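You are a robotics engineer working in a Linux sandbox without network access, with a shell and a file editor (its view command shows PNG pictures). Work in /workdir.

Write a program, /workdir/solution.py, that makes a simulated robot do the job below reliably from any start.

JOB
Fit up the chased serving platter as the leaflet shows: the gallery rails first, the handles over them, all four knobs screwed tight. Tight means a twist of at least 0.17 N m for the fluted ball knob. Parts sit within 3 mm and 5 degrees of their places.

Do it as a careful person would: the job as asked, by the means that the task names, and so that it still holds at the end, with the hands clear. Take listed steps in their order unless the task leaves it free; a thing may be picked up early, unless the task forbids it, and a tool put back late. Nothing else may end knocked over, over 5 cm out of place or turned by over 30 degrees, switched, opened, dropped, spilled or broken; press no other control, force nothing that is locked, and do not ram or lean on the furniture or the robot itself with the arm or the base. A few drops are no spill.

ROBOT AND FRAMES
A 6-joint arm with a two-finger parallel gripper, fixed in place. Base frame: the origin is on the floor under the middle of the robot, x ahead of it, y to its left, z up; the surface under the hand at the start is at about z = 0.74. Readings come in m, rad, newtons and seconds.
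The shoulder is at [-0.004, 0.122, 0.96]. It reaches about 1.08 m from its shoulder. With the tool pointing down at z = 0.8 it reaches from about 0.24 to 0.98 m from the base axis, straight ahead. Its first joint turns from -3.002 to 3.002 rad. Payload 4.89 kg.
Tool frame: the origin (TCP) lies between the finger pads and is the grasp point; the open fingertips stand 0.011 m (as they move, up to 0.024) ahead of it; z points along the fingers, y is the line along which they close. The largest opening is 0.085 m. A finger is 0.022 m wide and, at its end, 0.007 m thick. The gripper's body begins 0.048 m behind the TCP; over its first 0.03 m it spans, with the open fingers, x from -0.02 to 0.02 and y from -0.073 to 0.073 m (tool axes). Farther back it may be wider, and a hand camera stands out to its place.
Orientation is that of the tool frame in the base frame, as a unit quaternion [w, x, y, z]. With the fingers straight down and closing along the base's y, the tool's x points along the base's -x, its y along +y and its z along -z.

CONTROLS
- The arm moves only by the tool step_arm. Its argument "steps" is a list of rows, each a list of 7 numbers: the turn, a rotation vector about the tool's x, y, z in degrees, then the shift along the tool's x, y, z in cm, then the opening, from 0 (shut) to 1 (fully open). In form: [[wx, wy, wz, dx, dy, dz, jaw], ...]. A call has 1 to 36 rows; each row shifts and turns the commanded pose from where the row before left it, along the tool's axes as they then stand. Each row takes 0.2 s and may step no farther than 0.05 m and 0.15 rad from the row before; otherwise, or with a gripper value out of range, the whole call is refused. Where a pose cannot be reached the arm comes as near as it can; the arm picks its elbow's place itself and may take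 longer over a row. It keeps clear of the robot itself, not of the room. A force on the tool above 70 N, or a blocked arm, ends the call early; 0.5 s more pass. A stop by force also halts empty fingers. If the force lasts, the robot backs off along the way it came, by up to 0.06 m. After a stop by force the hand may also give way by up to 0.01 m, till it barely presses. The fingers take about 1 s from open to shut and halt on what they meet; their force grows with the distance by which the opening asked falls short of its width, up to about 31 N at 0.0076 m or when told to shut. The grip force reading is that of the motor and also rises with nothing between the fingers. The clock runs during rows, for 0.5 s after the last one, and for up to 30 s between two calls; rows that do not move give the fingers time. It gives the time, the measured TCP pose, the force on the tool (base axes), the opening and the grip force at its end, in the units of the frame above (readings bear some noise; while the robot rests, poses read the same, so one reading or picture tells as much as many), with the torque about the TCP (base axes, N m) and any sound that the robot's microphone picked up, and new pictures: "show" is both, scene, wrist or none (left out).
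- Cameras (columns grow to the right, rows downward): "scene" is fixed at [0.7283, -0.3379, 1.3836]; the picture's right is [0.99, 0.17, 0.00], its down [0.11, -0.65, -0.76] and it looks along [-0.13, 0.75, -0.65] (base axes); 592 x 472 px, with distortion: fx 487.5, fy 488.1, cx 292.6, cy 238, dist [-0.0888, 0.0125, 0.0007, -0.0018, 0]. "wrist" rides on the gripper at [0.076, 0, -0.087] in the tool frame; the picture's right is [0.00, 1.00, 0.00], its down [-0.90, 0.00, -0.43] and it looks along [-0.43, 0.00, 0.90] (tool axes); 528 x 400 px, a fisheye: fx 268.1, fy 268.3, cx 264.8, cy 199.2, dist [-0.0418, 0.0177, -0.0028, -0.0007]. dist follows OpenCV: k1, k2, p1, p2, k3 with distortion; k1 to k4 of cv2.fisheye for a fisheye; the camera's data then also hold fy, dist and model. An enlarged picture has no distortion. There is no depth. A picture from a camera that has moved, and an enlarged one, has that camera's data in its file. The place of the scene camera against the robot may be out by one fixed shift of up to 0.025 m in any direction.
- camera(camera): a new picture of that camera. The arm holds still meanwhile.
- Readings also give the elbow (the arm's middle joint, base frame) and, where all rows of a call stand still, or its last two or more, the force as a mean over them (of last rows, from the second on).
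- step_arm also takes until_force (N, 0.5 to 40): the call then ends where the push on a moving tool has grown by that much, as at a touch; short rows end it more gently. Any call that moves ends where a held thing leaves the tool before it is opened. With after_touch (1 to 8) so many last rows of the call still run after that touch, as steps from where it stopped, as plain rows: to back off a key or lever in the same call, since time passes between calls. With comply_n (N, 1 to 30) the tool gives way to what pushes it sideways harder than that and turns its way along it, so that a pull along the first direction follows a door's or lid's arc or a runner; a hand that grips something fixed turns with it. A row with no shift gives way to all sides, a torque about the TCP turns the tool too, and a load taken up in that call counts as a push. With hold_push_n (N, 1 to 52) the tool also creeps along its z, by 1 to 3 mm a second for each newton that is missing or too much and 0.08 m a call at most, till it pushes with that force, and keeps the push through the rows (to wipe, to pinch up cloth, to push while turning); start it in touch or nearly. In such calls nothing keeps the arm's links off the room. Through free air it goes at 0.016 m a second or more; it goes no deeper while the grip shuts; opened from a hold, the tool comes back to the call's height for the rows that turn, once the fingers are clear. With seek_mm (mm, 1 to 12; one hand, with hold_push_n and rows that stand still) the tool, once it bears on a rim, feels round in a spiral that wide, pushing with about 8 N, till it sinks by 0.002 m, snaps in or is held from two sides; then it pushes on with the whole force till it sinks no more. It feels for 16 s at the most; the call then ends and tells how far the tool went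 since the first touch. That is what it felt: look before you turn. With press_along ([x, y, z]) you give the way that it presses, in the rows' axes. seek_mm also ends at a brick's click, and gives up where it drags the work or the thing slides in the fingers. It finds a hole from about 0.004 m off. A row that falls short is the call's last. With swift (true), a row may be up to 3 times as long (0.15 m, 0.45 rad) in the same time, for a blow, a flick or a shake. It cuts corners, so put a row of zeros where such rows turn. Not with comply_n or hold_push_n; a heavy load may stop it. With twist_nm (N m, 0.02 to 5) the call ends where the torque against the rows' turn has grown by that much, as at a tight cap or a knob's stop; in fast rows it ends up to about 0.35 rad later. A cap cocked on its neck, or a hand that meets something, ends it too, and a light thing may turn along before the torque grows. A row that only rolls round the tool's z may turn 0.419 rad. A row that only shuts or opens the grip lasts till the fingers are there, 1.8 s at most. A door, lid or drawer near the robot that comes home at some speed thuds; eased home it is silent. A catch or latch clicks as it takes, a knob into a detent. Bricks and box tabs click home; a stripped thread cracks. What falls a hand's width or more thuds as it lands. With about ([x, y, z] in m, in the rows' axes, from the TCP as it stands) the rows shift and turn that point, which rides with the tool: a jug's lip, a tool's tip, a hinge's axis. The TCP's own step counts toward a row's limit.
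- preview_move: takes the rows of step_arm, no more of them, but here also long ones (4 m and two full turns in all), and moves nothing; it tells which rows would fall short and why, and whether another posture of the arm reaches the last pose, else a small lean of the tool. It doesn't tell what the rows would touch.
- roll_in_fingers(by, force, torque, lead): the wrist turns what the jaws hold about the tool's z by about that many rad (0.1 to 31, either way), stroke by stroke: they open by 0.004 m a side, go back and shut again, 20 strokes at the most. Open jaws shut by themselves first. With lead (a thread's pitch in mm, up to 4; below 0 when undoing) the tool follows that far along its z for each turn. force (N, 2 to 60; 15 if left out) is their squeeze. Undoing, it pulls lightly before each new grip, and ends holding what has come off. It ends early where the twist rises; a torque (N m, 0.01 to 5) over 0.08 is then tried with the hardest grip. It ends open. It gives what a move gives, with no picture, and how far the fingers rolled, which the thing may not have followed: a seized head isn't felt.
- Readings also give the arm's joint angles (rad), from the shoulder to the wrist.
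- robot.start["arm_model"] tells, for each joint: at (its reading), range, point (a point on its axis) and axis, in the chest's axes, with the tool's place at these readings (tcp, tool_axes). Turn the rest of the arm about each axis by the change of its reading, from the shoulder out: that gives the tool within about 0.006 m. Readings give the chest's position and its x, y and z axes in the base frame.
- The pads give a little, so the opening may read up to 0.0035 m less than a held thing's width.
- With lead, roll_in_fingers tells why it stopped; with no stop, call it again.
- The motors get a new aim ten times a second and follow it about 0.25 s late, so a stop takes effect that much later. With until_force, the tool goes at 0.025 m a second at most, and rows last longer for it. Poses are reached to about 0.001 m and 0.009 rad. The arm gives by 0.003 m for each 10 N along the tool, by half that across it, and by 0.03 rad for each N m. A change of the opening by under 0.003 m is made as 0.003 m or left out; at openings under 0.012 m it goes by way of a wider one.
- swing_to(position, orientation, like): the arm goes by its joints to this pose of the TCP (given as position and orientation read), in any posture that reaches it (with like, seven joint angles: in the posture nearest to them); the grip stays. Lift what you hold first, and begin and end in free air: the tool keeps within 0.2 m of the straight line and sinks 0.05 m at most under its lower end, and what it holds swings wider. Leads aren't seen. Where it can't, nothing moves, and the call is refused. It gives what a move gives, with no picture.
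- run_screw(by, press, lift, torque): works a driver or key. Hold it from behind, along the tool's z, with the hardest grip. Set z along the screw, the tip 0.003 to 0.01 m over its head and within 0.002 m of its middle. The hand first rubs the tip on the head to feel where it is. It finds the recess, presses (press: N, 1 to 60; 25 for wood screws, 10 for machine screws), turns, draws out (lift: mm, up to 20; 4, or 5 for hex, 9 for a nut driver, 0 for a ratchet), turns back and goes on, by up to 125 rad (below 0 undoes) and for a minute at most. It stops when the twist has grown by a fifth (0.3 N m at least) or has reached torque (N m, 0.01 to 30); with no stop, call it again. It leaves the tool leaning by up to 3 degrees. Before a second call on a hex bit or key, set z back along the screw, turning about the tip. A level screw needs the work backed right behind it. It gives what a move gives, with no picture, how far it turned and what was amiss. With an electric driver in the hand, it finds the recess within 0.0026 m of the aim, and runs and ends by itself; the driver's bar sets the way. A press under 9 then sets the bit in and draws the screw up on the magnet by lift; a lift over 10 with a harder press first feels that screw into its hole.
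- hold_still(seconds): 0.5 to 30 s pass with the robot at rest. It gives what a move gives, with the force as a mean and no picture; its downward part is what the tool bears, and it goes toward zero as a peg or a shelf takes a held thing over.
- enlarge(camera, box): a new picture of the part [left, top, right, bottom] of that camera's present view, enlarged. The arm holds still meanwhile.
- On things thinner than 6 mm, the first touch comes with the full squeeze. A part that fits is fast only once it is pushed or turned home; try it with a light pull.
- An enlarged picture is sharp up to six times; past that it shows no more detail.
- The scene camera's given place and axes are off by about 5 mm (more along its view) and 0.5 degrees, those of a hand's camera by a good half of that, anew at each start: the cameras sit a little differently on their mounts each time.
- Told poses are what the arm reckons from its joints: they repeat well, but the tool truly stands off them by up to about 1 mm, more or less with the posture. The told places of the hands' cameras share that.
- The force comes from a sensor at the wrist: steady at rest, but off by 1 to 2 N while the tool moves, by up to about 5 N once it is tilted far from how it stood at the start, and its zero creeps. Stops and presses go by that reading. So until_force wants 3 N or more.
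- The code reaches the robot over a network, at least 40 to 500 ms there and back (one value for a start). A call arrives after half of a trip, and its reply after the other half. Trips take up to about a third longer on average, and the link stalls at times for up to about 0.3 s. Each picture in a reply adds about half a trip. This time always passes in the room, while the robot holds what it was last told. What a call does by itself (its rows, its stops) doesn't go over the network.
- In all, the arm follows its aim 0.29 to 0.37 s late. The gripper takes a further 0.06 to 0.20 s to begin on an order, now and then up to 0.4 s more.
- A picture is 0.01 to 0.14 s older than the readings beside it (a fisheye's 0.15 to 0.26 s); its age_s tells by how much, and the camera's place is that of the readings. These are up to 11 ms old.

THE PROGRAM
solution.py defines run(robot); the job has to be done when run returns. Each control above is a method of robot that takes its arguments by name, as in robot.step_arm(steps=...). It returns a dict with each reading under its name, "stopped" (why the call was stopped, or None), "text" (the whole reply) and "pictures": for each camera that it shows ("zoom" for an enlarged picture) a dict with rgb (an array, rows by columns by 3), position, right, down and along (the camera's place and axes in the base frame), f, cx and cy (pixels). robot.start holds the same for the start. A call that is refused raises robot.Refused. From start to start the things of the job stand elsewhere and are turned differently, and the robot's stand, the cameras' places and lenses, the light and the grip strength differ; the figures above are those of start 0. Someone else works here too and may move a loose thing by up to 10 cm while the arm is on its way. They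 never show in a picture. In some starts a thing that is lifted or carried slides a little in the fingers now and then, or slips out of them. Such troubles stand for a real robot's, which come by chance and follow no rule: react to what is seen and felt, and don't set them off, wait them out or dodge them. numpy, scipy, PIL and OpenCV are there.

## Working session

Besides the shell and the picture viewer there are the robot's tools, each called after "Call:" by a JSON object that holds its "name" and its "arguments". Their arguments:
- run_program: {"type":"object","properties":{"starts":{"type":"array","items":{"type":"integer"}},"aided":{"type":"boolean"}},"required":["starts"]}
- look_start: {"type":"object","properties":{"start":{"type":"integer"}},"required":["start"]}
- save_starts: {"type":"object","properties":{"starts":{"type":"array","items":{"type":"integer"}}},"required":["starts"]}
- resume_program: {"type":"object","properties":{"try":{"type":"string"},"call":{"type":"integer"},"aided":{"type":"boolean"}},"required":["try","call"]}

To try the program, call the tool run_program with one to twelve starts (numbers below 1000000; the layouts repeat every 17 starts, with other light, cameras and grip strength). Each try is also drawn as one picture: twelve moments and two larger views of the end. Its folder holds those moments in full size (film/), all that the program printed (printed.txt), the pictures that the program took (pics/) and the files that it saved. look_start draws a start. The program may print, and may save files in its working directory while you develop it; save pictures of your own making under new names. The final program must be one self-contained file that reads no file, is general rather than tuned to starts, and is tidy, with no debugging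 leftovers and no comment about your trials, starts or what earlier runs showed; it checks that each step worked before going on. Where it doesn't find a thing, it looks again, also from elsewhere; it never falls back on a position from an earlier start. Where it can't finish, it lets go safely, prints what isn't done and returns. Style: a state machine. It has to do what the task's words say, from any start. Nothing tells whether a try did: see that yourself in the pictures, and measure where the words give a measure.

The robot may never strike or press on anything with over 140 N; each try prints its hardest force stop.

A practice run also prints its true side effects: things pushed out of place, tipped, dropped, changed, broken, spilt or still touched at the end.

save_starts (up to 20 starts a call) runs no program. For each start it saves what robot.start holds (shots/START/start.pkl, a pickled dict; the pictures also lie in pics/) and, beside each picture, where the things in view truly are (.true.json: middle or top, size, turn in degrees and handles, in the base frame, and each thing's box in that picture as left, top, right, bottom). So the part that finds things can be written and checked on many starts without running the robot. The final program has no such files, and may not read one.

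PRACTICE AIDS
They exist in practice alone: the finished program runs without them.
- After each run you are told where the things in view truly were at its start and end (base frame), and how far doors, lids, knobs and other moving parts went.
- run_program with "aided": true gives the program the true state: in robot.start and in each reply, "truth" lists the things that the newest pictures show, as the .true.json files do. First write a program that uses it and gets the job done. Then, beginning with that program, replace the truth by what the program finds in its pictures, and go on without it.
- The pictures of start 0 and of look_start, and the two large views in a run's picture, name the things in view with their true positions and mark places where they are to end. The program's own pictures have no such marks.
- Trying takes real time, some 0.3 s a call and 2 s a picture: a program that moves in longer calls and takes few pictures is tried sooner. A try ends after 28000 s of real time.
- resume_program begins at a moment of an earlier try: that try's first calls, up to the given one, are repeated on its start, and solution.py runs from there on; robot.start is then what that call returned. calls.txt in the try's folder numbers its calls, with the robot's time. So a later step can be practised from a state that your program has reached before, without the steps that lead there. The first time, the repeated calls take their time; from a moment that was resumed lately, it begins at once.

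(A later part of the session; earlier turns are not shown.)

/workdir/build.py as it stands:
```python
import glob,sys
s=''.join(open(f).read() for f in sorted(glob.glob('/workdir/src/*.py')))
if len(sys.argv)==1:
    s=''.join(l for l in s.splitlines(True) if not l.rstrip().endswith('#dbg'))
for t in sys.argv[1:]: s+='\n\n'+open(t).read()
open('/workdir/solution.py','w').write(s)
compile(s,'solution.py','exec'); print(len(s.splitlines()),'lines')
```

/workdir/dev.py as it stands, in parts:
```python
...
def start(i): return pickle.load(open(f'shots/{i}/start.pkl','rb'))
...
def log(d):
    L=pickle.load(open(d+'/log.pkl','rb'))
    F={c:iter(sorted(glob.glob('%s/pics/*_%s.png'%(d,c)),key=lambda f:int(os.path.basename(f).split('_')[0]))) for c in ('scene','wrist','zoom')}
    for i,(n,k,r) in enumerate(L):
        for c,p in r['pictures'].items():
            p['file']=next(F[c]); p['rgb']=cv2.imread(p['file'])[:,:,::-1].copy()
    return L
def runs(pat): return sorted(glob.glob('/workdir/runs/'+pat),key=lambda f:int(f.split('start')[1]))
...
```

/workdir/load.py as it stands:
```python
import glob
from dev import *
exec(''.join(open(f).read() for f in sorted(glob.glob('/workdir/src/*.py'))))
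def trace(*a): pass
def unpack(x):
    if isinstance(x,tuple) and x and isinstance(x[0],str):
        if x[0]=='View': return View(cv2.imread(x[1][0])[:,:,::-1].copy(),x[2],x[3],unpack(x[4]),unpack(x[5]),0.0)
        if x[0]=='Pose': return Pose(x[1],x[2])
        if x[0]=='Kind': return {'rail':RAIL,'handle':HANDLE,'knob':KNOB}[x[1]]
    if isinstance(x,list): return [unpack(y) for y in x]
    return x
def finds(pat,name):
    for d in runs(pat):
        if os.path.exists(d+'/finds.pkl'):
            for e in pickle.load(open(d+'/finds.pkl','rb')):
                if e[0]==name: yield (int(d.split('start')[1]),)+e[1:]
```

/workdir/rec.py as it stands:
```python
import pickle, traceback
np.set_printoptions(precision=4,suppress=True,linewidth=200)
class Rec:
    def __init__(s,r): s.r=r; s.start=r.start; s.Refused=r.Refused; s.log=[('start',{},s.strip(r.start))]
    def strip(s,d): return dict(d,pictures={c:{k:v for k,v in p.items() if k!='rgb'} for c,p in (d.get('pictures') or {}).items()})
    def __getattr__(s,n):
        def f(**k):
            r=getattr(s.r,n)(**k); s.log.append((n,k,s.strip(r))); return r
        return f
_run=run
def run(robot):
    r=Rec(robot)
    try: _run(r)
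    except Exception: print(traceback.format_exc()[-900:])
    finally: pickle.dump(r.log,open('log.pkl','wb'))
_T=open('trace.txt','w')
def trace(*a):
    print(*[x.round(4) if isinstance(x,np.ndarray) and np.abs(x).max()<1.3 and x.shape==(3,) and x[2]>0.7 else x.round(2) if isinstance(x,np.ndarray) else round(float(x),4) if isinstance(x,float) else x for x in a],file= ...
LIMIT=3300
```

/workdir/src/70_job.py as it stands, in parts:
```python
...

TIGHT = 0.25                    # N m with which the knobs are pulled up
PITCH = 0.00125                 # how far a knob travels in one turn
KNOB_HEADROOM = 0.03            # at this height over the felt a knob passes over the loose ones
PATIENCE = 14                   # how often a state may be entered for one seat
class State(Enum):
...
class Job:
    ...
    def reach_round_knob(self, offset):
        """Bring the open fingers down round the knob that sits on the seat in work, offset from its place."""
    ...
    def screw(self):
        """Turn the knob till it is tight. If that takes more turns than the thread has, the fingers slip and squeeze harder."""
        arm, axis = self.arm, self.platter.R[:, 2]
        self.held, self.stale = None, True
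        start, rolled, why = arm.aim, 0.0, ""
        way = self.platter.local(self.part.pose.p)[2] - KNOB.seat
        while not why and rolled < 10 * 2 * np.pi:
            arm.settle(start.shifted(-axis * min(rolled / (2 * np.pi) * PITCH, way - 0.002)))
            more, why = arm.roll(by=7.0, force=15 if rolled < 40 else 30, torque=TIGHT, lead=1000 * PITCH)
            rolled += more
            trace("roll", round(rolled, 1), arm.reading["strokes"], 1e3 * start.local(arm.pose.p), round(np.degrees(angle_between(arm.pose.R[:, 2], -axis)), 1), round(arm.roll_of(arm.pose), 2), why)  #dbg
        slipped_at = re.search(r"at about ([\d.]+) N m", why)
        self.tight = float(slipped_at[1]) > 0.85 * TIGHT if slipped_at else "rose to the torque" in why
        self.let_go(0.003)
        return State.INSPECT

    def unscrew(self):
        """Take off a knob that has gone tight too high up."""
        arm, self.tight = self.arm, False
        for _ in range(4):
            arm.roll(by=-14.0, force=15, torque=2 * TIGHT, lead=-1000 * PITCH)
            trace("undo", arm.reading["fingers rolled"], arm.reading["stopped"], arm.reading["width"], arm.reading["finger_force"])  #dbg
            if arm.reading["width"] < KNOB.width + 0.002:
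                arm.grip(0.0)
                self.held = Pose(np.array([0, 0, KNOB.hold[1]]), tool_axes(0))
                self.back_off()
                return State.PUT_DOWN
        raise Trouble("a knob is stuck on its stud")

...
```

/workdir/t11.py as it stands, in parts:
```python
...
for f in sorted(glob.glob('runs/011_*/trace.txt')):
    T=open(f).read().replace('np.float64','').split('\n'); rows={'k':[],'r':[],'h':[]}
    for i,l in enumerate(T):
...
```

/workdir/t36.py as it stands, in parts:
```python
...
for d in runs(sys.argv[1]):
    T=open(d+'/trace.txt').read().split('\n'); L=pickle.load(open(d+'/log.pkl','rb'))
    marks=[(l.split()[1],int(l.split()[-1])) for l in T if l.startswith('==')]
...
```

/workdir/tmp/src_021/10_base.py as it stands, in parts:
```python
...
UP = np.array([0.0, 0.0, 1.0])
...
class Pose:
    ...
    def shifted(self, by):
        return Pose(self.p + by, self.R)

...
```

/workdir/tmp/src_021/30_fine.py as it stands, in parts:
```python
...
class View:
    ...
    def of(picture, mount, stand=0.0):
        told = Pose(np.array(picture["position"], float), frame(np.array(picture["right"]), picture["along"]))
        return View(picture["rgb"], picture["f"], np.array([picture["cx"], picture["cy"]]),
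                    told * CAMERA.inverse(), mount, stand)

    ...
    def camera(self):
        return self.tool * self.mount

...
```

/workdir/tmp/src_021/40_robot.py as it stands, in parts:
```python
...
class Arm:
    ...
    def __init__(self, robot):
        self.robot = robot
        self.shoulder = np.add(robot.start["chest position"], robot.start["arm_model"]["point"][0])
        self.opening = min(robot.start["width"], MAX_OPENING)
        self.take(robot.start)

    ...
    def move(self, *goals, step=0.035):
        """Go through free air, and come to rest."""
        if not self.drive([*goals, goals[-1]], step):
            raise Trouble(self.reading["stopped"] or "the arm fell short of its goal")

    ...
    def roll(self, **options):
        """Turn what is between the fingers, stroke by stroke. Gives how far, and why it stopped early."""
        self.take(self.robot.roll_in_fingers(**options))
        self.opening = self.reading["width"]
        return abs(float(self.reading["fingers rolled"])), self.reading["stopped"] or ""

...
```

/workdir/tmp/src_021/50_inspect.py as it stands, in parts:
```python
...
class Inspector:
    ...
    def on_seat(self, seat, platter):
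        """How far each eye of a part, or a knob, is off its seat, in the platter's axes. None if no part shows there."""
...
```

```bash
cd /workdir && cat > exp5.py <<'E'
class Job(Job):
    undone=False
    def inspect(s):
        seat=s.seat; r=super().inspect()
        if not s.undone and all(q.filled for q in s.seats):
            trace('FORCED UNSCREW'); s.undone=True; seat.filled=False; s.seat=seat; s.tight=True; s.stale=True
            s.reach_round_knob(np.zeros(3)); return State.UNSCREW
        return r
E
python3 build.py exp5.py rec.py
```

```text
1665 lines
```

Call:
{"name": "run_program", "arguments": {"starts": [300,301,311,313,314,315], "aided": true}}

```text
start 300: the program ran to its end; ended at 2297 s after 603 calls; force stops 0; side effects: none; picture: runs/022_start300/film.png
truly, at the start (base frame, m): chased serving platter middle [0.661, 0.513, 0.775], turned -48.0 degrees; pierced gallery rail middle [0.516, 0.645, 0.759], turned 42.0 degrees; arched scroll handle middle [0.445, 0.689, 0.775], turned -48.0 degrees; pierced gallery rail middle [0.777, 0.355, 0.759], turned 42.0 degrees; arched scroll handle middle [0.777, 0.293, 0.775], turned 138.0 degrees; fluted ball knob middle [0.463, 0.526, 0.762], turned 142.0 degrees; fluted ball knob middle [0.457, 0.829, 0.762], turned -35.0 degrees; fluted ball knob middle [0.883, 0.353, 0.762], turned 91.0 degrees; fluted ball knob middle [0.825, 0.512, 0.762], turned 114.0 degrees; green felt board middle [0.646, 0.5, 0.745], turned -48.0 degrees
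truly, at the end (base frame, m): chased serving platter middle [0.661, 0.514, 0.775], turned -49.0 degrees; pierced gallery rail middle [0.715, 0.561, 0.773], turned -48.0 degrees; arched scroll handle middle [0.58, 0.605, 0.807], turned -48.0 degrees; pierced gallery rail middle [0.607, 0.466, 0.773], turned 132.0 degrees; arched scroll handle middle [0.742, 0.423, 0.807], turned 132.0 degrees; fluted ball knob middle [0.526, 0.557, 0.801], turned 119.0 degrees; fluted ball knob middle [0.795, 0.47, 0.801], turned -63.0 degrees; fluted ball knob middle [0.687, 0.375, 0.801], turned 80.0 degrees; fluted ball knob middle [0.634, 0.653, 0.801], turned -174.0 degrees; green felt board middle [0.646, 0.5, 0.745], turned -48.0 degrees
The platter is fitted up.

start 301: the program ran to its end; ended at 2297 s after 577 calls; force stops 0; side effects: none; picture: runs/022_start301/film.png
truly, at the start (base frame, m): chased serving platter middle [0.612, 0.515, 0.775], turned -23.0 degrees; pierced gallery rail middle [0.42, 0.598, 0.759], turned 45.0 degrees; arched scroll handle middle [0.344, 0.61, 0.775], turned 149.0 degrees; pierced gallery rail middle [0.546, 0.272, 0.759], turned -65.0 degrees; arched scroll handle middle [0.862, 0.348, 0.775], turned 104.0 degrees; fluted ball knob middle [0.433, 0.774, 0.762], turned -125.0 degrees; fluted ball knob middle [0.38, 0.483, 0.762], turned -126.0 degrees; fluted ball knob middle [0.797, 0.208, 0.762], turned -128.0 degrees; fluted ball knob middle [0.865, 0.211, 0.754], turned -70.0 degrees; green felt board middle [0.558, 0.46, 0.745], turned -45.0 degrees
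truly, at the end (base frame, m): chased serving platter middle [0.611, 0.514, 0.775], turned -23.0 degrees; pierced gallery rail middle [0.583, 0.448, 0.773], turned -23.0 degrees; arched scroll handle middle [0.723, 0.467, 0.807], turned 157.0 degrees; pierced gallery rail middle [0.639, 0.581, 0.773], turned -23.0 degrees; arched scroll handle middle [0.498, 0.561, 0.807], turned 157.0 degrees; fluted ball knob middle [0.526, 0.627, 0.801], turned -152.0 degrees; fluted ball knob middle [0.695, 0.4, 0.801], turned -162.0 degrees; fluted ball knob middle [0.47, 0.495, 0.801], turned -104.0 degrees; fluted ball knob middle [0.751, 0.533, 0.801], turned -143.0 degrees; green felt board middle [0.558, 0.459, 0.745], turned -45.0 degrees
The platter is fitted up.

start 311: the program ran to its end; ended at 2327 s after 691 calls; force stops 0; side effects: none; picture: runs/022_start311/film.png
truly, at the start (base frame, m): chased serving platter middle [0.58, 0.332, 0.775], turned -8.0 degrees; pierced gallery rail middle [0.414, 0.449, 0.759], turned 46.0 degrees; arched scroll handle middle [0.367, 0.494, 0.775], turned -44.0 degrees; pierced gallery rail middle [0.692, 0.176, 0.759], turned 46.0 degrees; arched scroll handle middle [0.689, 0.052, 0.775], turned 175.0 degrees; fluted ball knob middle [0.234, 0.455, 0.762], turned -9.0 degrees; fluted ball knob middle [0.293, 0.57, 0.762], turned 158.0 degrees; fluted ball knob middle [0.835, 0.074, 0.762], turned 31.0 degrees; fluted ball knob middle [0.895, 0.139, 0.762], turned 152.0 degrees; green felt board middle [0.553, 0.312, 0.745], turned -44.0 degrees
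truly, at the end (base frame, m): chased serving platter middle [0.579, 0.331, 0.775], turned -8.0 degrees; pierced gallery rail middle [0.57, 0.26, 0.773], turned -8.0 degrees; arched scroll handle middle [0.699, 0.315, 0.807], turned -7.0 degrees; pierced gallery rail middle [0.589, 0.403, 0.773], turned -7.0 degrees; arched scroll handle middle [0.458, 0.347, 0.807], turned -7.0 degrees; fluted ball knob middle [0.467, 0.419, 0.801], turned -51.0 degrees; fluted ball knob middle [0.709, 0.387, 0.801], turned 89.0 degrees; fluted ball knob middle [0.448, 0.276, 0.801], turned 33.0 degrees; fluted ball knob middle [0.69, 0.244, 0.801], turned 166.0 degrees; green felt board middle [0.553, 0.312, 0.745], turned -44.0 degrees
The platter is fitted up.

start 313: the program ran to its end; ended at 2542 s after 651 calls; force stops 0; side effects: none; picture: runs/022_start313/film.png
truly, at the start (base frame, m): chased serving platter middle [0.608, 0.451, 0.775], turned -104.0 degrees; pierced gallery rail middle [0.43, 0.533, 0.759], turned 49.0 degrees; arched scroll handle middle [0.381, 0.575, 0.775], turned -41.0 degrees; pierced gallery rail middle [0.725, 0.278, 0.759], turned 49.0 degrees; arched scroll handle middle [0.916, 0.23, 0.775], turned -38.0 degrees; fluted ball knob middle [0.251, 0.526, 0.762], turned -20.0 degrees; fluted ball knob middle [0.415, 0.678, 0.762], turned -118.0 degrees; fluted ball knob middle [0.792, 0.109, 0.762], turned -112.0 degrees; fluted ball knob middle [0.773, 0.246, 0.762], turned 61.0 degrees; green felt board middle [0.578, 0.405, 0.745], turned -41.0 degrees
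truly, at the end (base frame, m): chased serving platter middle [0.606, 0.452, 0.775], turned -104.0 degrees; pierced gallery rail middle [0.536, 0.47, 0.773], turned 76.0 degrees; arched scroll handle middle [0.636, 0.57, 0.807], turned -104.0 degrees; pierced gallery rail middle [0.676, 0.435, 0.773], turned 76.0 degrees; arched scroll handle middle [0.577, 0.333, 0.807], turned -103.0 degrees; fluted ball knob middle [0.705, 0.553, 0.801], turned -53.0 degrees; fluted ball knob middle [0.647, 0.316, 0.801], turned -110.0 degrees; fluted ball knob middle [0.565, 0.588, 0.801], turned -96.0 degrees; fluted ball knob middle [0.507, 0.351, 0.801], turned 58.0 degrees; green felt board middle [0.578, 0.405, 0.745], turned -41.0 degrees
The platter is fitted up.

start 314: the program ran to its end; ended at 2435 s after 634 calls; force stops 0; side effects: none; picture: runs/022_start314/film.png
truly, at the start (base frame, m): chased serving platter middle [0.582, -0.388, 0.775], turned 21.0 degrees; pierced gallery rail middle [0.677, -0.192, 0.759], turned -49.0 degrees; arched scroll handle middle [0.726, -0.15, 0.775], turned -139.0 degrees; pierced gallery rail middle [0.334, -0.431, 0.759], turned 130.0 degrees; arched scroll handle middle [0.235, -0.526, 0.775], turned 140.0 degrees; fluted ball knob middle [0.554, -0.118, 0.762], turned 92.0 degrees; fluted ball knob middle [0.571, -0.185, 0.762], turned -41.0 degrees; fluted ball knob middle [0.38, -0.283, 0.762], turned -46.0 degrees; fluted ball knob middle [0.347, -0.653, 0.762], turned 108.0 degrees; green felt board middle [0.529, -0.32, 0.745], turned -139.0 degrees
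truly, at the end (base frame, m): chased serving platter middle [0.579, -0.386, 0.775], turned 20.0 degrees; pierced gallery rail middle [0.604, -0.454, 0.773], turned 21.0 degrees; arched scroll handle middle [0.693, -0.344, 0.807], turned -160.0 degrees; pierced gallery rail middle [0.554, -0.319, 0.773], turned -159.0 degrees; arched scroll handle middle [0.465, -0.428, 0.807], turned -160.0 degrees; fluted ball knob middle [0.49, -0.496, 0.801], turned 68.0 degrees; fluted ball knob middle [0.669, -0.276, 0.801], turned -56.0 degrees; fluted ball knob middle [0.44, -0.361, 0.801], turned -60.0 degrees; fluted ball knob middle [0.719, -0.411, 0.801], turned 74.0 degrees; green felt board middle [0.529, -0.32, 0.745], turned -139.0 degrees
The platter is fitted up.

start 315: the program ran to its end; ended at 2239 s after 626 calls; force stops 0; side effects: none; picture: runs/022_start315/film.png
truly, at the start (base frame, m): chased serving platter middle [0.611, 0.495, 0.775], turned -47.0 degrees; pierced gallery rail middle [0.408, 0.583, 0.759], turned 49.0 degrees; arched scroll handle middle [0.41, 0.676, 0.775], turned 126.0 degrees; pierced gallery rail middle [0.73, 0.339, 0.759], turned 43.0 degrees; arched scroll handle middle [0.776, 0.185, 0.775], turned 26.0 degrees; fluted ball knob middle [0.427, 0.809, 0.762], turned -102.0 degrees; fluted ball knob middle [0.412, 0.754, 0.762], turned -47.0 degrees; fluted ball knob middle [0.664, 0.206, 0.762], turned 131.0 degrees; fluted ball knob middle [0.764, 0.317, 0.762], turned 69.0 degrees
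truly, at the end (base frame, m): chased serving platter middle [0.61, 0.495, 0.775], turned -48.0 degrees; pierced gallery rail middle [0.555, 0.447, 0.773], turned -48.0 degrees; arched scroll handle middle [0.528, 0.586, 0.807], turned 132.0 degrees; pierced gallery rail middle [0.663, 0.544, 0.773], turned -48.0 degrees; arched scroll handle middle [0.691, 0.405, 0.807], turned 132.0 degrees; fluted ball knob middle [0.745, 0.452, 0.801], turned -168.0 degrees; fluted ball knob middle [0.637, 0.356, 0.801], turned -102.0 degrees; fluted ball knob middle [0.582, 0.634, 0.801], turned 60.0 degrees; fluted ball knob middle [0.475, 0.538, 0.801], turned 81.0 degrees; green felt board middle [0.597, 0.482, 0.745], turned -47.0 degrees; leaflet middle [0.775, 0.722, 0.873], turned -46.0 degrees
The platter is fitted up.
```

```bash
cd /workdir; for r in 300 301 311 313 314 315; do echo "## $r: $(grep -E '^(TROUBLE|touched|FORCED|undo|== (PUT_DOWN|SURVEY|ROLL_OVER|UNSCREW|SCREW))' runs/022_start$r/trace.txt | sed -E 's/== //; s/ [0-9.]+ [0-9]+$//; s/ +/ /g' | cut -c1-90| tr '\n' '|')"; grep -E "^roll .*(torque|about)" runs/022_start$r/trace.txt | awk '{printf "%s ", $2}'; echo; done
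```

```text
## 300: SURVEY|SCREW|SCREW|PUT_DOWN|SCREW|PUT_DOWN|SCREW|FORCED UNSCREW|UNSCREW|undo -13.998 None 0.0384 0.1|undo -13.788 None 0.0365 0.1|undo -12.566 None 0.0365 0.1|undo -12.566 None 0.0371 0.0|TROUBLE a knob is stuck on its stud [0.6335 0.6529 0.8239]|SURVEY|SCREW|
36.8 35.9 35.9 35.9 39.0 
## 301: SURVEY|SCREW|SCREW|SCREW|PUT_DOWN|SCREW|FORCED UNSCREW|UNSCREW|undo -12.235 None 0.0372 0.0|undo -12.566 None 0.0372 0.0|undo -12.566 None 0.0372 0.0|undo -12.584 None 0.0365 0.1|TROUBLE a knob is stuck on its stud [0.7524 0.5322 0.8233]|SURVEY|SCREW|
35.7 36.0 35.7 36.0 39.0 
## 311: SURVEY|SURVEY|TROUBLE the fingers missed the knob [0.8946 0.1399 0.7741]|SURVEY|SCREW|SCREW|SCREW|SCREW|FORCED UNSCREW|UNSCREW|undo -13.998 None 0.0376 0.1|undo -13.788 None 0.0376 0.2|undo -12.566 it has come off its thread and is still held 0.0243 26.7|PUT_DOWN|SURVEY|SCREW|
35.9 35.3 35.9 36.3 35.9 
## 313: SURVEY|PUT_DOWN|PUT_DOWN|SCREW|SCREW|SCREW|SCREW|FORCED UNSCREW|UNSCREW|undo -13.998 None 0.0377 0.0|undo -13.788 None 0.0377 0.1|undo -12.566 it has come off its thread and is still held 0.0248 22.4|PUT_DOWN|SURVEY|SCREW|
36.0 36.0 36.2 38.3 36.2 
## 314: SURVEY|SCREW|SCREW|PUT_DOWN|SCREW|SCREW|FORCED UNSCREW|UNSCREW|undo -13.998 None 0.0372 0.1|undo -13.788 None 0.0372 0.1|undo -12.566 it has come off its thread and is still held 0.0247 25.7|PUT_DOWN|SURVEY|SCREW|
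38.7 36.1 61.2 36.8 36.0 
## 315: SURVEY|PUT_DOWN|SCREW|SCREW|SCREW|SCREW|FORCED UNSCREW|UNSCREW|undo -13.998 None 0.0372 0.1|undo -13.788 None 0.0372 0.0|undo -13.998 None 0.0364 0.0|undo -4.887 it has come off its thread and is still held 0.0244 28.0|PUT_DOWN|SURVEY|SCREW|
35.9 35.7 36.8 35.7 35.7 
```

View /workdir/runs/022_start300/film.png

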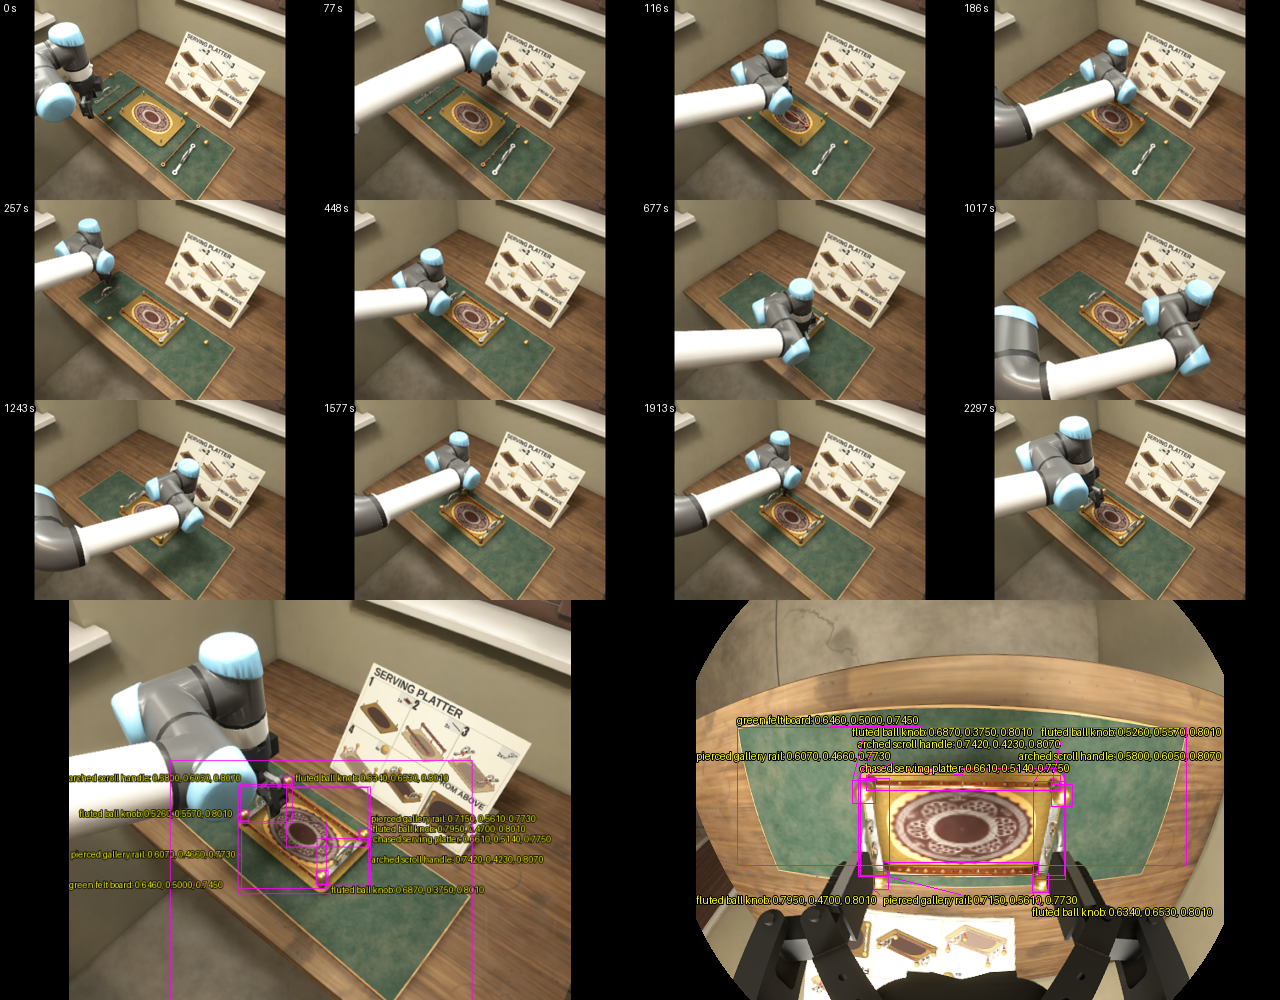

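```bash
cd /workdir && python3 - <<'E'
from load import *
for d,which in (('runs/022_start314',(0,2)),('runs/021_start310',(0,3))):
    L=pickle.load(open(d+'/log.pkl','rb')); T=open(d+'/trace.txt').read().split('\n')
    marks=[(l.split()[1],int(l.split()[-1])) for l in T if l.startswith('==')]
    S=[(a,b) for (s,a),(_,b) in zip(marks,marks[1:]) if s=='SCREW']
    for w in which:
        a,b=S[w]; print(d[-3:],w)
        for n,k,r in L[a:b]:
            if n!='roll_in_fingers': continue
            t=[t for t in r.get('truth') or [] if 'knob' in t['name']]
            t=t and min(t,key=lambda t:np.linalg.norm(np.subtract(t['centre'],r['position'])))
            print('  ',k['force'],r['fingers rolled'],r['strokes'],r['width'],t and (np.round(1e3*(np.subtract(t['centre'],r['position'])),1),t['centre'][2],t['yaw']),(r['stopped'] or '')[:50])
E
```

```text
314 0
   15 6.999 4 0.0372 (array([ -0.3,  -0.4, -13. ]), 0.805, 159.0) 
   15 6.999 4 0.0361 (array([  0. ,  -0.7, -13.5]), 0.804, 118.0) 
   15 6.999 4 0.0361 (array([  0. ,  -0.6, -12.1]), 0.803, 78.0) 
   15 6.999 4 0.0372 (array([ -0.5,  -0.3, -12. ]), 0.802, 36.0) 
   15 6.999 4 0.0376 (array([ -0.7,   0. , -13.6]), 0.801, -7.0) 
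   15 3.7 4 0.0376 (array([ -1.1,   1.2, -13.2]), 0.801, -60.0) the twist at the wrist rose to the torque asked fo
314 2
   15 6.999 4 0.0372 (array([ -0.4,   0.1, -12.5]), 0.805, -66.0) 
   15 6.999 4 0.0361 (array([ -0.4,  -0.2, -13. ]), 0.804, -107.0) 
   15 6.999 4 0.0361 (array([  0.1,  -0.4, -12.2]), 0.803, -148.0) 
   15 6.999 4 0.0365 (array([ -0.1,  -0.3, -13.2]), 0.802, 170.0) 
   15 6.999 4 0.0376 (array([  0. ,  -0.2, -13.2]), 0.801, 129.0) 
   15 5.009 7 0.0369 (array([ -0.7,   0.8, -12. ]), 0.801, 70.0) 
   30 6.999 7 0.0365 (array([ -1.1,   0.9, -12.1]), 0.801, 69.0) 
   30 6.999 5 0.0365 (array([ -0.3,  -0.2, -11.8]), 0.801, 68.0) 
   30 6.999 6 0.0365 (array([ -0.6,   0.2, -11.9]), 0.801, 67.0) 
   30 0.157 2 0.0365 (array([ -2. ,   0.4, -13.4]), 0.801, 67.0) the twist at the wrist rose to the torque asked fo
310 0
   15 6.999 4 0.0382 (array([ -0.6,   0.9, -13.2]), 0.805, 8.0) 
   15 6.999 4 0.0374 (array([ -0.6,   0.9, -12.3]), 0.804, -31.0) 
   15 6.999 4 0.0364 (array([ -0.8,   0.7, -12.8]), 0.803, -71.0) 
   15 6.999 4 0.0364 (array([ -0.8,   0.3, -12.9]), 0.802, -112.0) 
   15 6.999 4 0.0371 (array([ -0.5,   0.6, -12.6]), 0.801, -153.0) 
   15 4.311 5 0.0374 (array([ -0.5,   0.5, -13. ]), 0.801, 148.0) the twist at the wrist rose to the torque asked fo
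310 3
   15 6.999 4 0.0371 (array([ -1.2,   0.3, -13.3]), 0.805, 106.0) 
   15 6.999 4 0.0364 (array([ -1.1,   0.4, -14.5]), 0.804, 66.0) 
   15 6.999 4 0.0364 (array([ -0.2,   0.4, -13.5]), 0.803, 25.0) 
   15 6.999 4 0.0371 (array([ -0.2,   0.2, -13.3]), 0.802, -16.0) 
   15 6.999 4 0.0374 (array([  0.1,   0.1, -13.3]), 0.801, -59.0) 
   15 6.999 5 0.0371 (array([ -1. ,   0.2, -13.6]), 0.801, -113.0) 
   15 6.999 4 0.0371 (array([ -1.2,   0. , -13.5]), 0.801, -113.0) 
   15 6.999 4 0.0371 (array([ -1.3,  -0.1, -12.9]), 0.801, -114.0) 
   15 6.999 4 0.0371 (array([ -0.6,   0.3, -12.5]), 0.801, -114.0) 
```

```bash
cd /workdir && grep -h -E "^roll " runs/*/trace.txt | sed -E 's/^roll [0-9.]+ [0-9]* ?\[[^]]*\]//; s/^[-0-9. ]+//' | sort | uniq -c | sort -rn | cut -c1-220; python3 - <<'E'
from load import *
# last turn of each knob against the gripper's strength
for d in runs('02[12]_*')+runs('015_*'):
    L=pickle.load(open(d+'/log.pkl','rb'))
    F=[r['finger_force'] for n,k,r in L if n=='step_arm' and 0.024<r['width']<0.0252 and r['finger_force']>10]
    out=[];tot=0
    for n,k,r in L:
        if n=='roll_in_fingers' and k['by']>0:
            tot+=abs(float(r['fingers rolled']))
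            if r['stopped']: out.append('%.0f'%tot); tot=0
    print(d[-3:],F and round(np.median(F)),' '.join(out),end=' | ')
E
```

```text
    750 
    147 the twist at the wrist rose to the torque asked for
     33 None 
      5 it turns too hard, or the strokes slip, at about 0.09 N m stopped: it turns too hard, or the strokes slip, at about 0.09 N m
      4 the twist at the wrist rose to the torque asked for stopped: the twist at the wrist rose to the torque asked for
      2 the grip shut on nothing stopped: the grip shut on nothing
      2 the grip shut on nothing
      2 it turns too hard, or the strokes slip, at about 0.10 N m stopped: it turns too hard, or the strokes slip, at about 0.10 N m
      1 it turns too hard, or the strokes slip, at about 0.26 N m
      1 it turns too hard, or the strokes slip, at about 0.23 N m
      1 it turns too hard, or the strokes slip, at about 0.08 N m stopped: it turns too hard, or the strokes slip, at about 0.08 N m
300 28 37 36 36 36 39 | 300 []  | 301 41 36 36 36 36 39 | 302 28 36 36 36 36 | 303 27 36 36 36 36 | 304 33 36 36 36 36 | 305 45 36 36 36 36 | 306 44 36 36 36 36 | 307 29 36 36 36 36 | 308 36 35 36 36 36 | 309 36 36 36 36 36 | 310 22 39 40 38 67 | 311 27 36 35 36 36 36 | 312 21 41 36 37 36 | 313 22 36 36 36 38 36 | 314 26 39 36 61 37 36 | 315 28 36 36 37 36 36 | 316 43 36 36 36 36 | t68 25 36 36 36 36 | t69 41 36 36 35 36 | t70 42 36 36 36 36 | t71 40 36 36 36 36 | t74 28 37 54 39 36 | t75 45 36 36 36 36 | t77 34 36 36 36 36 | t78 []  | t82 44 36 36 36 36 | t83 25 36 36 | t84 28 36 36 36 36 | t95 []  | 
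```

```bash
cd /workdir && python3 - <<'E'
p='src/70_job.py'; s=open(p).read()
s=s.replace('''TIGHT = 0.25                    # N m with which the knobs are pulled up
''','''TIGHT = 0.25                    # N m with which the knobs are pulled up
TIGHT_ENOUGH = 0.19             # N m that will do where the fingers slip before that
''').replace("float(slipped_at[1]) > 0.85 * TIGHT if","float(slipped_at[1]) >= TIGHT_ENOUGH if")
open(p,'w').write(s)
import pickle
L=pickle.load(open('runs/021_start300/log.pkl','rb'))
pt=[list(map(float,L[0][2]['arm_model']['point'][0]))]
open('exp6.py','w').write('''class Job(Job):
    def __init__(s,robot):
        s.real=robot.start
        pics=dict(robot.camera(camera="wrist")["pictures"]); pics.update(robot.camera(camera="scene")["pictures"])
        robot.start=dict(robot.start,pictures=pics,arm_model={"point":%r})
        super().__init__(robot); s.first=True
    def begin(s):
        s.arm.move(s.arm.aim.shifted((1.0-s.arm.aim.p[2])*UP))
        s.robot.start["pictures"].update(s.robot.camera(camera="scene")["pictures"])
        return super().begin()
    def choose(s):
        if s.first:
            s.first=False
            for q in s.seats[:2]: q.filled=s.inspector.on_seat(q,s.platter) is not None
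        if all(q.filled for q in s.seats[:2]): return State.FINISH
        return super().choose()
'''%pt)
E
sed -n 97,102p runs/021_start300/calls.txt | cut -c1-120; python3 build.py exp6.py rec.py
```

```text
97 166.1 s step_arm
98 167.5 s step_arm
99 169.2 s step_arm
100 170.7 s step_arm
101 172.7 s step_arm
102 177.8 s step_arm
1674 lines
```

Call:
{"name": "resume_program", "arguments": {"try": "021_start300", "call": 99, "aided": true}}

```text
start 300: the program ran to its end; ended at 354 s after 110 calls; force stops 0; side effects: none; picture: runs/023_start300/film.png
truly, at the start (base frame, m): chased serving platter middle [0.661, 0.513, 0.775], turned -48.0 degrees; pierced gallery rail middle [0.516, 0.645, 0.759], turned 42.0 degrees; arched scroll handle middle [0.445, 0.689, 0.775], turned -48.0 degrees; pierced gallery rail middle [0.777, 0.355, 0.759], turned 42.0 degrees; arched scroll handle middle [0.777, 0.293, 0.775], turned 138.0 degrees; fluted ball knob middle [0.463, 0.526, 0.762], turned 142.0 degrees; fluted ball knob middle [0.457, 0.829, 0.762], turned -35.0 degrees; fluted ball knob middle [0.883, 0.353, 0.762], turned 91.0 degrees; fluted ball knob middle [0.825, 0.512, 0.762], turned 114.0 degrees; green felt board middle [0.646, 0.5, 0.745], turned -48.0 degrees
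truly, at the end (base frame, m): chased serving platter middle [0.661, 0.513, 0.775], turned -48.0 degrees; pierced gallery rail middle [0.715, 0.561, 0.773], turned -48.0 degrees; arched scroll handle middle [0.445, 0.689, 0.775], turned -48.0 degrees; pierced gallery rail middle [0.608, 0.465, 0.773], turned 132.0 degrees; arched scroll handle middle [0.777, 0.293, 0.775], turned 138.0 degrees; fluted ball knob middle [0.463, 0.526, 0.762], turned 142.0 degrees; fluted ball knob middle [0.457, 0.829, 0.762], turned -35.0 degrees; fluted ball knob middle [0.883, 0.353, 0.762], turned 91.0 degrees; fluted ball knob middle [0.825, 0.512, 0.762], turned 114.0 degrees; green felt board middle [0.646, 0.5, 0.745], turned -48.0 degrees
Not fitted: 2 x handle, 4 x knob
Last trouble: something was not found, or did not go on
```

```bash
cd /workdir && grep -v -E "^(\[|platter)" runs/023_start300/trace.txt | sed -E 's/np.float64//g; s/ +/ /g' | cut -c1-140 | sed -n 5,40p; cp -r src tmp/src_023; python3 build.py && sed -n 1,30p solution.py && sed -n '/^# -* the job/,$p' solution.py | sed -n 1,60p
```

```text
on seat 10 [0.58, 0.79, 0.67, 0.79, 0.72, 0.82, 0.55, 0.68, 0.61, 0.65] [[0.1, -0.8, -0.1], [0.2, 0.6, 0.8]]
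on seat 1 [None, None, None, None, None, None, None, None, None, 0.4] [[2.2, 0.2, 0.1], [2.2, -1.0, 0.5]]
== LOCATE 252.6 51
rail 4 [(0.91, 0.02), (0.91, 0.01), (0.85, 0.03), (0.89, 0.02)] [0.467 0.6806 0.7512] [-5.65 -4.66 9.23]
== GRASP 265.0 59
grip 0.0032 24.0 [-0.7, -0.7, -0.9] [100.12 -0.02 27.52] False 0
== PUT_DOWN 277.6 64
rest [100.16 210.03 27.39] [-0. -0. -1.] -0.0638
down True [-0.3863 0.0269 0.9051] [-0.8, -0.7, 0.4]
== LOCATE 297.4 73
rail 4 [(0.88, 0.02), (0.9, 0.01), (0.83, 0.03), (0.89, 0.01)] [0.5088 0.6566 0.7511] [ 0.34 -0.21 0.21]
== GRASP 305.8 81
glimpse (0.91, [0.08, 0.29], (2.4)) 0.0262
grip 0.0032 24.2 [-0.4, 0.1, -0.1] [-26.5 0.66 27.37] True 0
glimpse (0.89, [0.09, -0.17], (0.7)) 0.0032
== ALIGN 318.4 88
check 2 [0.96, 0.91] [-0.39 0.2 0.1 ] [ 0. -0.02 0.03]
glimpse (0.88, [0.12, -0.07], (0.2)) 0.0032
entry [ 0.69 -0.43 -0.28] [0.28 0.24 0.07] [0.3, -0.8, -2.3]
== SLIP_ON 329.2 95
slip False 0.3876 [-0.4, -0.4, -1.6] [0.13, 0.01, 0.02]
== INSPECT 337.2 98
on seat 4 [0.76, 0.56, 0.56, 0.59] [[-0.3, 0.3, -0.5], [-0.3, -0.1, -0.6]]
== CHOOSE 349.4 110
1608 lines
"""Fit up the serving platter: two gallery rails, two handles over them, four knobs screwed tight.

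The hand camera finds and measures everything; the scene camera only tells where the felt board is.
The job is run by a state machine (class Job) that checks each step before it goes on.
All lengths are in metres, all angles in radians, all places in the base frame.
"""
import re
from collections import Counter
from dataclasses import dataclass
from enum import Enum, auto
from itertools import product, takewhile

import cv2
import numpy as np
from scipy.ndimage import map_coordinates, maximum_filter
from scipy.optimize import least_squares, minimize
from scipy.spatial import cKDTree
from scipy.spatial.transform import Rotation

# ---------------------------------------------------------------- the kit

TABLE_Z = 0.74
BOARD_SIZE = np.array([0.30, 0.76])
BOARD_THICK = 0.010
PLATE_SIZE = np.array([0.28, 0.18])
STUDS = np.array([[1, 1, 0], [-1, 1, 0], [-1, -1, 0], [1, -1, 0]]) * [0.122, 0.072, 0]
STUD_HEIGHT = 0.0355            # from the plate's top to a stud's tip
PLATTER_HEIGHT = 0.0495         # from its feet to a stud's tip
STUD_RADIUS = 0.003
TIP_RADIUS = 0.002              # the flat end of a stud
# ---------------------------------------------------------------- the job

TIGHT = 0.25                    # N m with which the knobs are pulled up
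TIGHT_ENOUGH = 0.19             # N m that will do where the fingers slip before that
PITCH = 0.00125                 # how far a knob travels in one turn
KNOB_HEADROOM = 0.03            # at this height over the felt a knob passes over the loose ones
PATIENCE = 14                   # how often a state may be entered for one seat


class State(Enum):
    BEGIN = auto()
    SURVEY = auto()
    INSPECT = auto()
    CHOOSE = auto()
    LOCATE = auto()
    ROLL_OVER = auto()
    GRASP = auto()
    PUT_DOWN = auto()
    ALIGN = auto()
    SLIP_ON = auto()
    START_THREAD = auto()
    SCREW = auto()
    UNSCREW = auto()
    RECOVER = auto()
    FINISH = auto()


class Job:
    """The state machine. Each state is the method of its name, and gives the next state."""

    def __init__(self, robot):
        self.robot, self.arm = robot, Arm(robot)
        self.bench = self.inspector = self.platter = None
        self.seats = ([Seat(RAIL, (0, 1)), Seat(RAIL, (2, 3)), Seat(HANDLE, (1, 2)), Seat(HANDLE, (3, 0))]
                      + [Seat(KNOB, (k,)) for k in range(4)])
        self.loose = []         # (score, part) of what the last survey showed and has not been taken up yet
        self.bumps = []         # places at which the fingertips may have met something unseen
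        self.seat = None        # the seat in work
        self.part = None        # the part for it
        self.found = False      # whether that part has been seen from close by
        self.origin = None      # the pose of the tool in which it was taken
        self.held = None        # that part's pose in the tool's axes, while it is in the fingers
        self.taken = None       # how it showed there just after the fingers had shut
        self.tight = False      # whether the knob on the seat in work has taken the full twist
        self.stale = True       # whether things may have moved since the last survey
        self.trouble = None
        self.visits = Counter()

    def run(self):
        state = State.BEGIN
        while state is not State.FINISH and self.visits[state] < PATIENCE:
            self.visits[state] += 1
            try:
                state = getattr(self, state.name.lower())()
            except (Trouble, self.robot.Refused) as trouble:
                self.trouble, state = trouble, State.RECOVER
        self.finish()

    # ------------------------------------------------------------ helpers
```

```bash
cd /workdir && python3 - <<'E'
p='src/70_job.py'; s=open(p).read()
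old='''            except (Trouble, self.robot.Refused) as trouble:
                trace('''
assert old in s
s=s.replace(old,'''            except self.troubles as trouble:
                trace(''')
old='''            except (Trouble, self.robot.Refused) as trouble:
                self.trouble = trouble'''
assert old in s
s=s.replace(old,'''            except self.troubles as trouble:
                self.trouble = trouble''')
s=s.replace('''        self.trouble = None
        self.visits''','''        self.troubles = (Trouble, robot.Refused, ValueError, IndexError)    # the last two come of an unusable picture
        self.trouble = None
        self.visits''')
open(p,'w').write(s)
E
python3 build.py && python3 -c "import solution" && awk 'length>128' solution.py | wc -l; grep -n -i -E "trial|earlier|practice|debug|truth|open\(|pickle|layout" solution.py | cut -c1-150; grep -n -i -E '(#|""").*\bstarts?\b' solution.py | cut -c1-170; grep -c "" solution.py; python3 - <<'E'
import re
s=open('/workdir/solution.py').read()
print('blank runs',len(re.findall(r'\n\n\n\n',s)),'trailing',len(re.findall(r' +\n',s)))
E
rm -rf tmp/src_024; cp -r src tmp/src_024; cp solution.py tmp/solution_024.py
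```

```text
1609 lines
0
544:        trials = [[patch.peaks(rate_knob(patch, middle, axis, reach))[0] for patch in patches] for axis in axes]
545:        ranks = [*np.argsort([-sum(score for score, _ in trial) for trial in trials])[:3], 0]
546:        places = [meet(origins, [unit(point - o) for (_, point), o in zip(trials[k], origins)], middle) for k in ranks]
1357:        """Find the board, and come in over it at the height at which the hand starts."""
1577:        """After a stop, a slip or a miss: get clear, and start again from what is there."""
1609
blank runs 0 trailing 0
```

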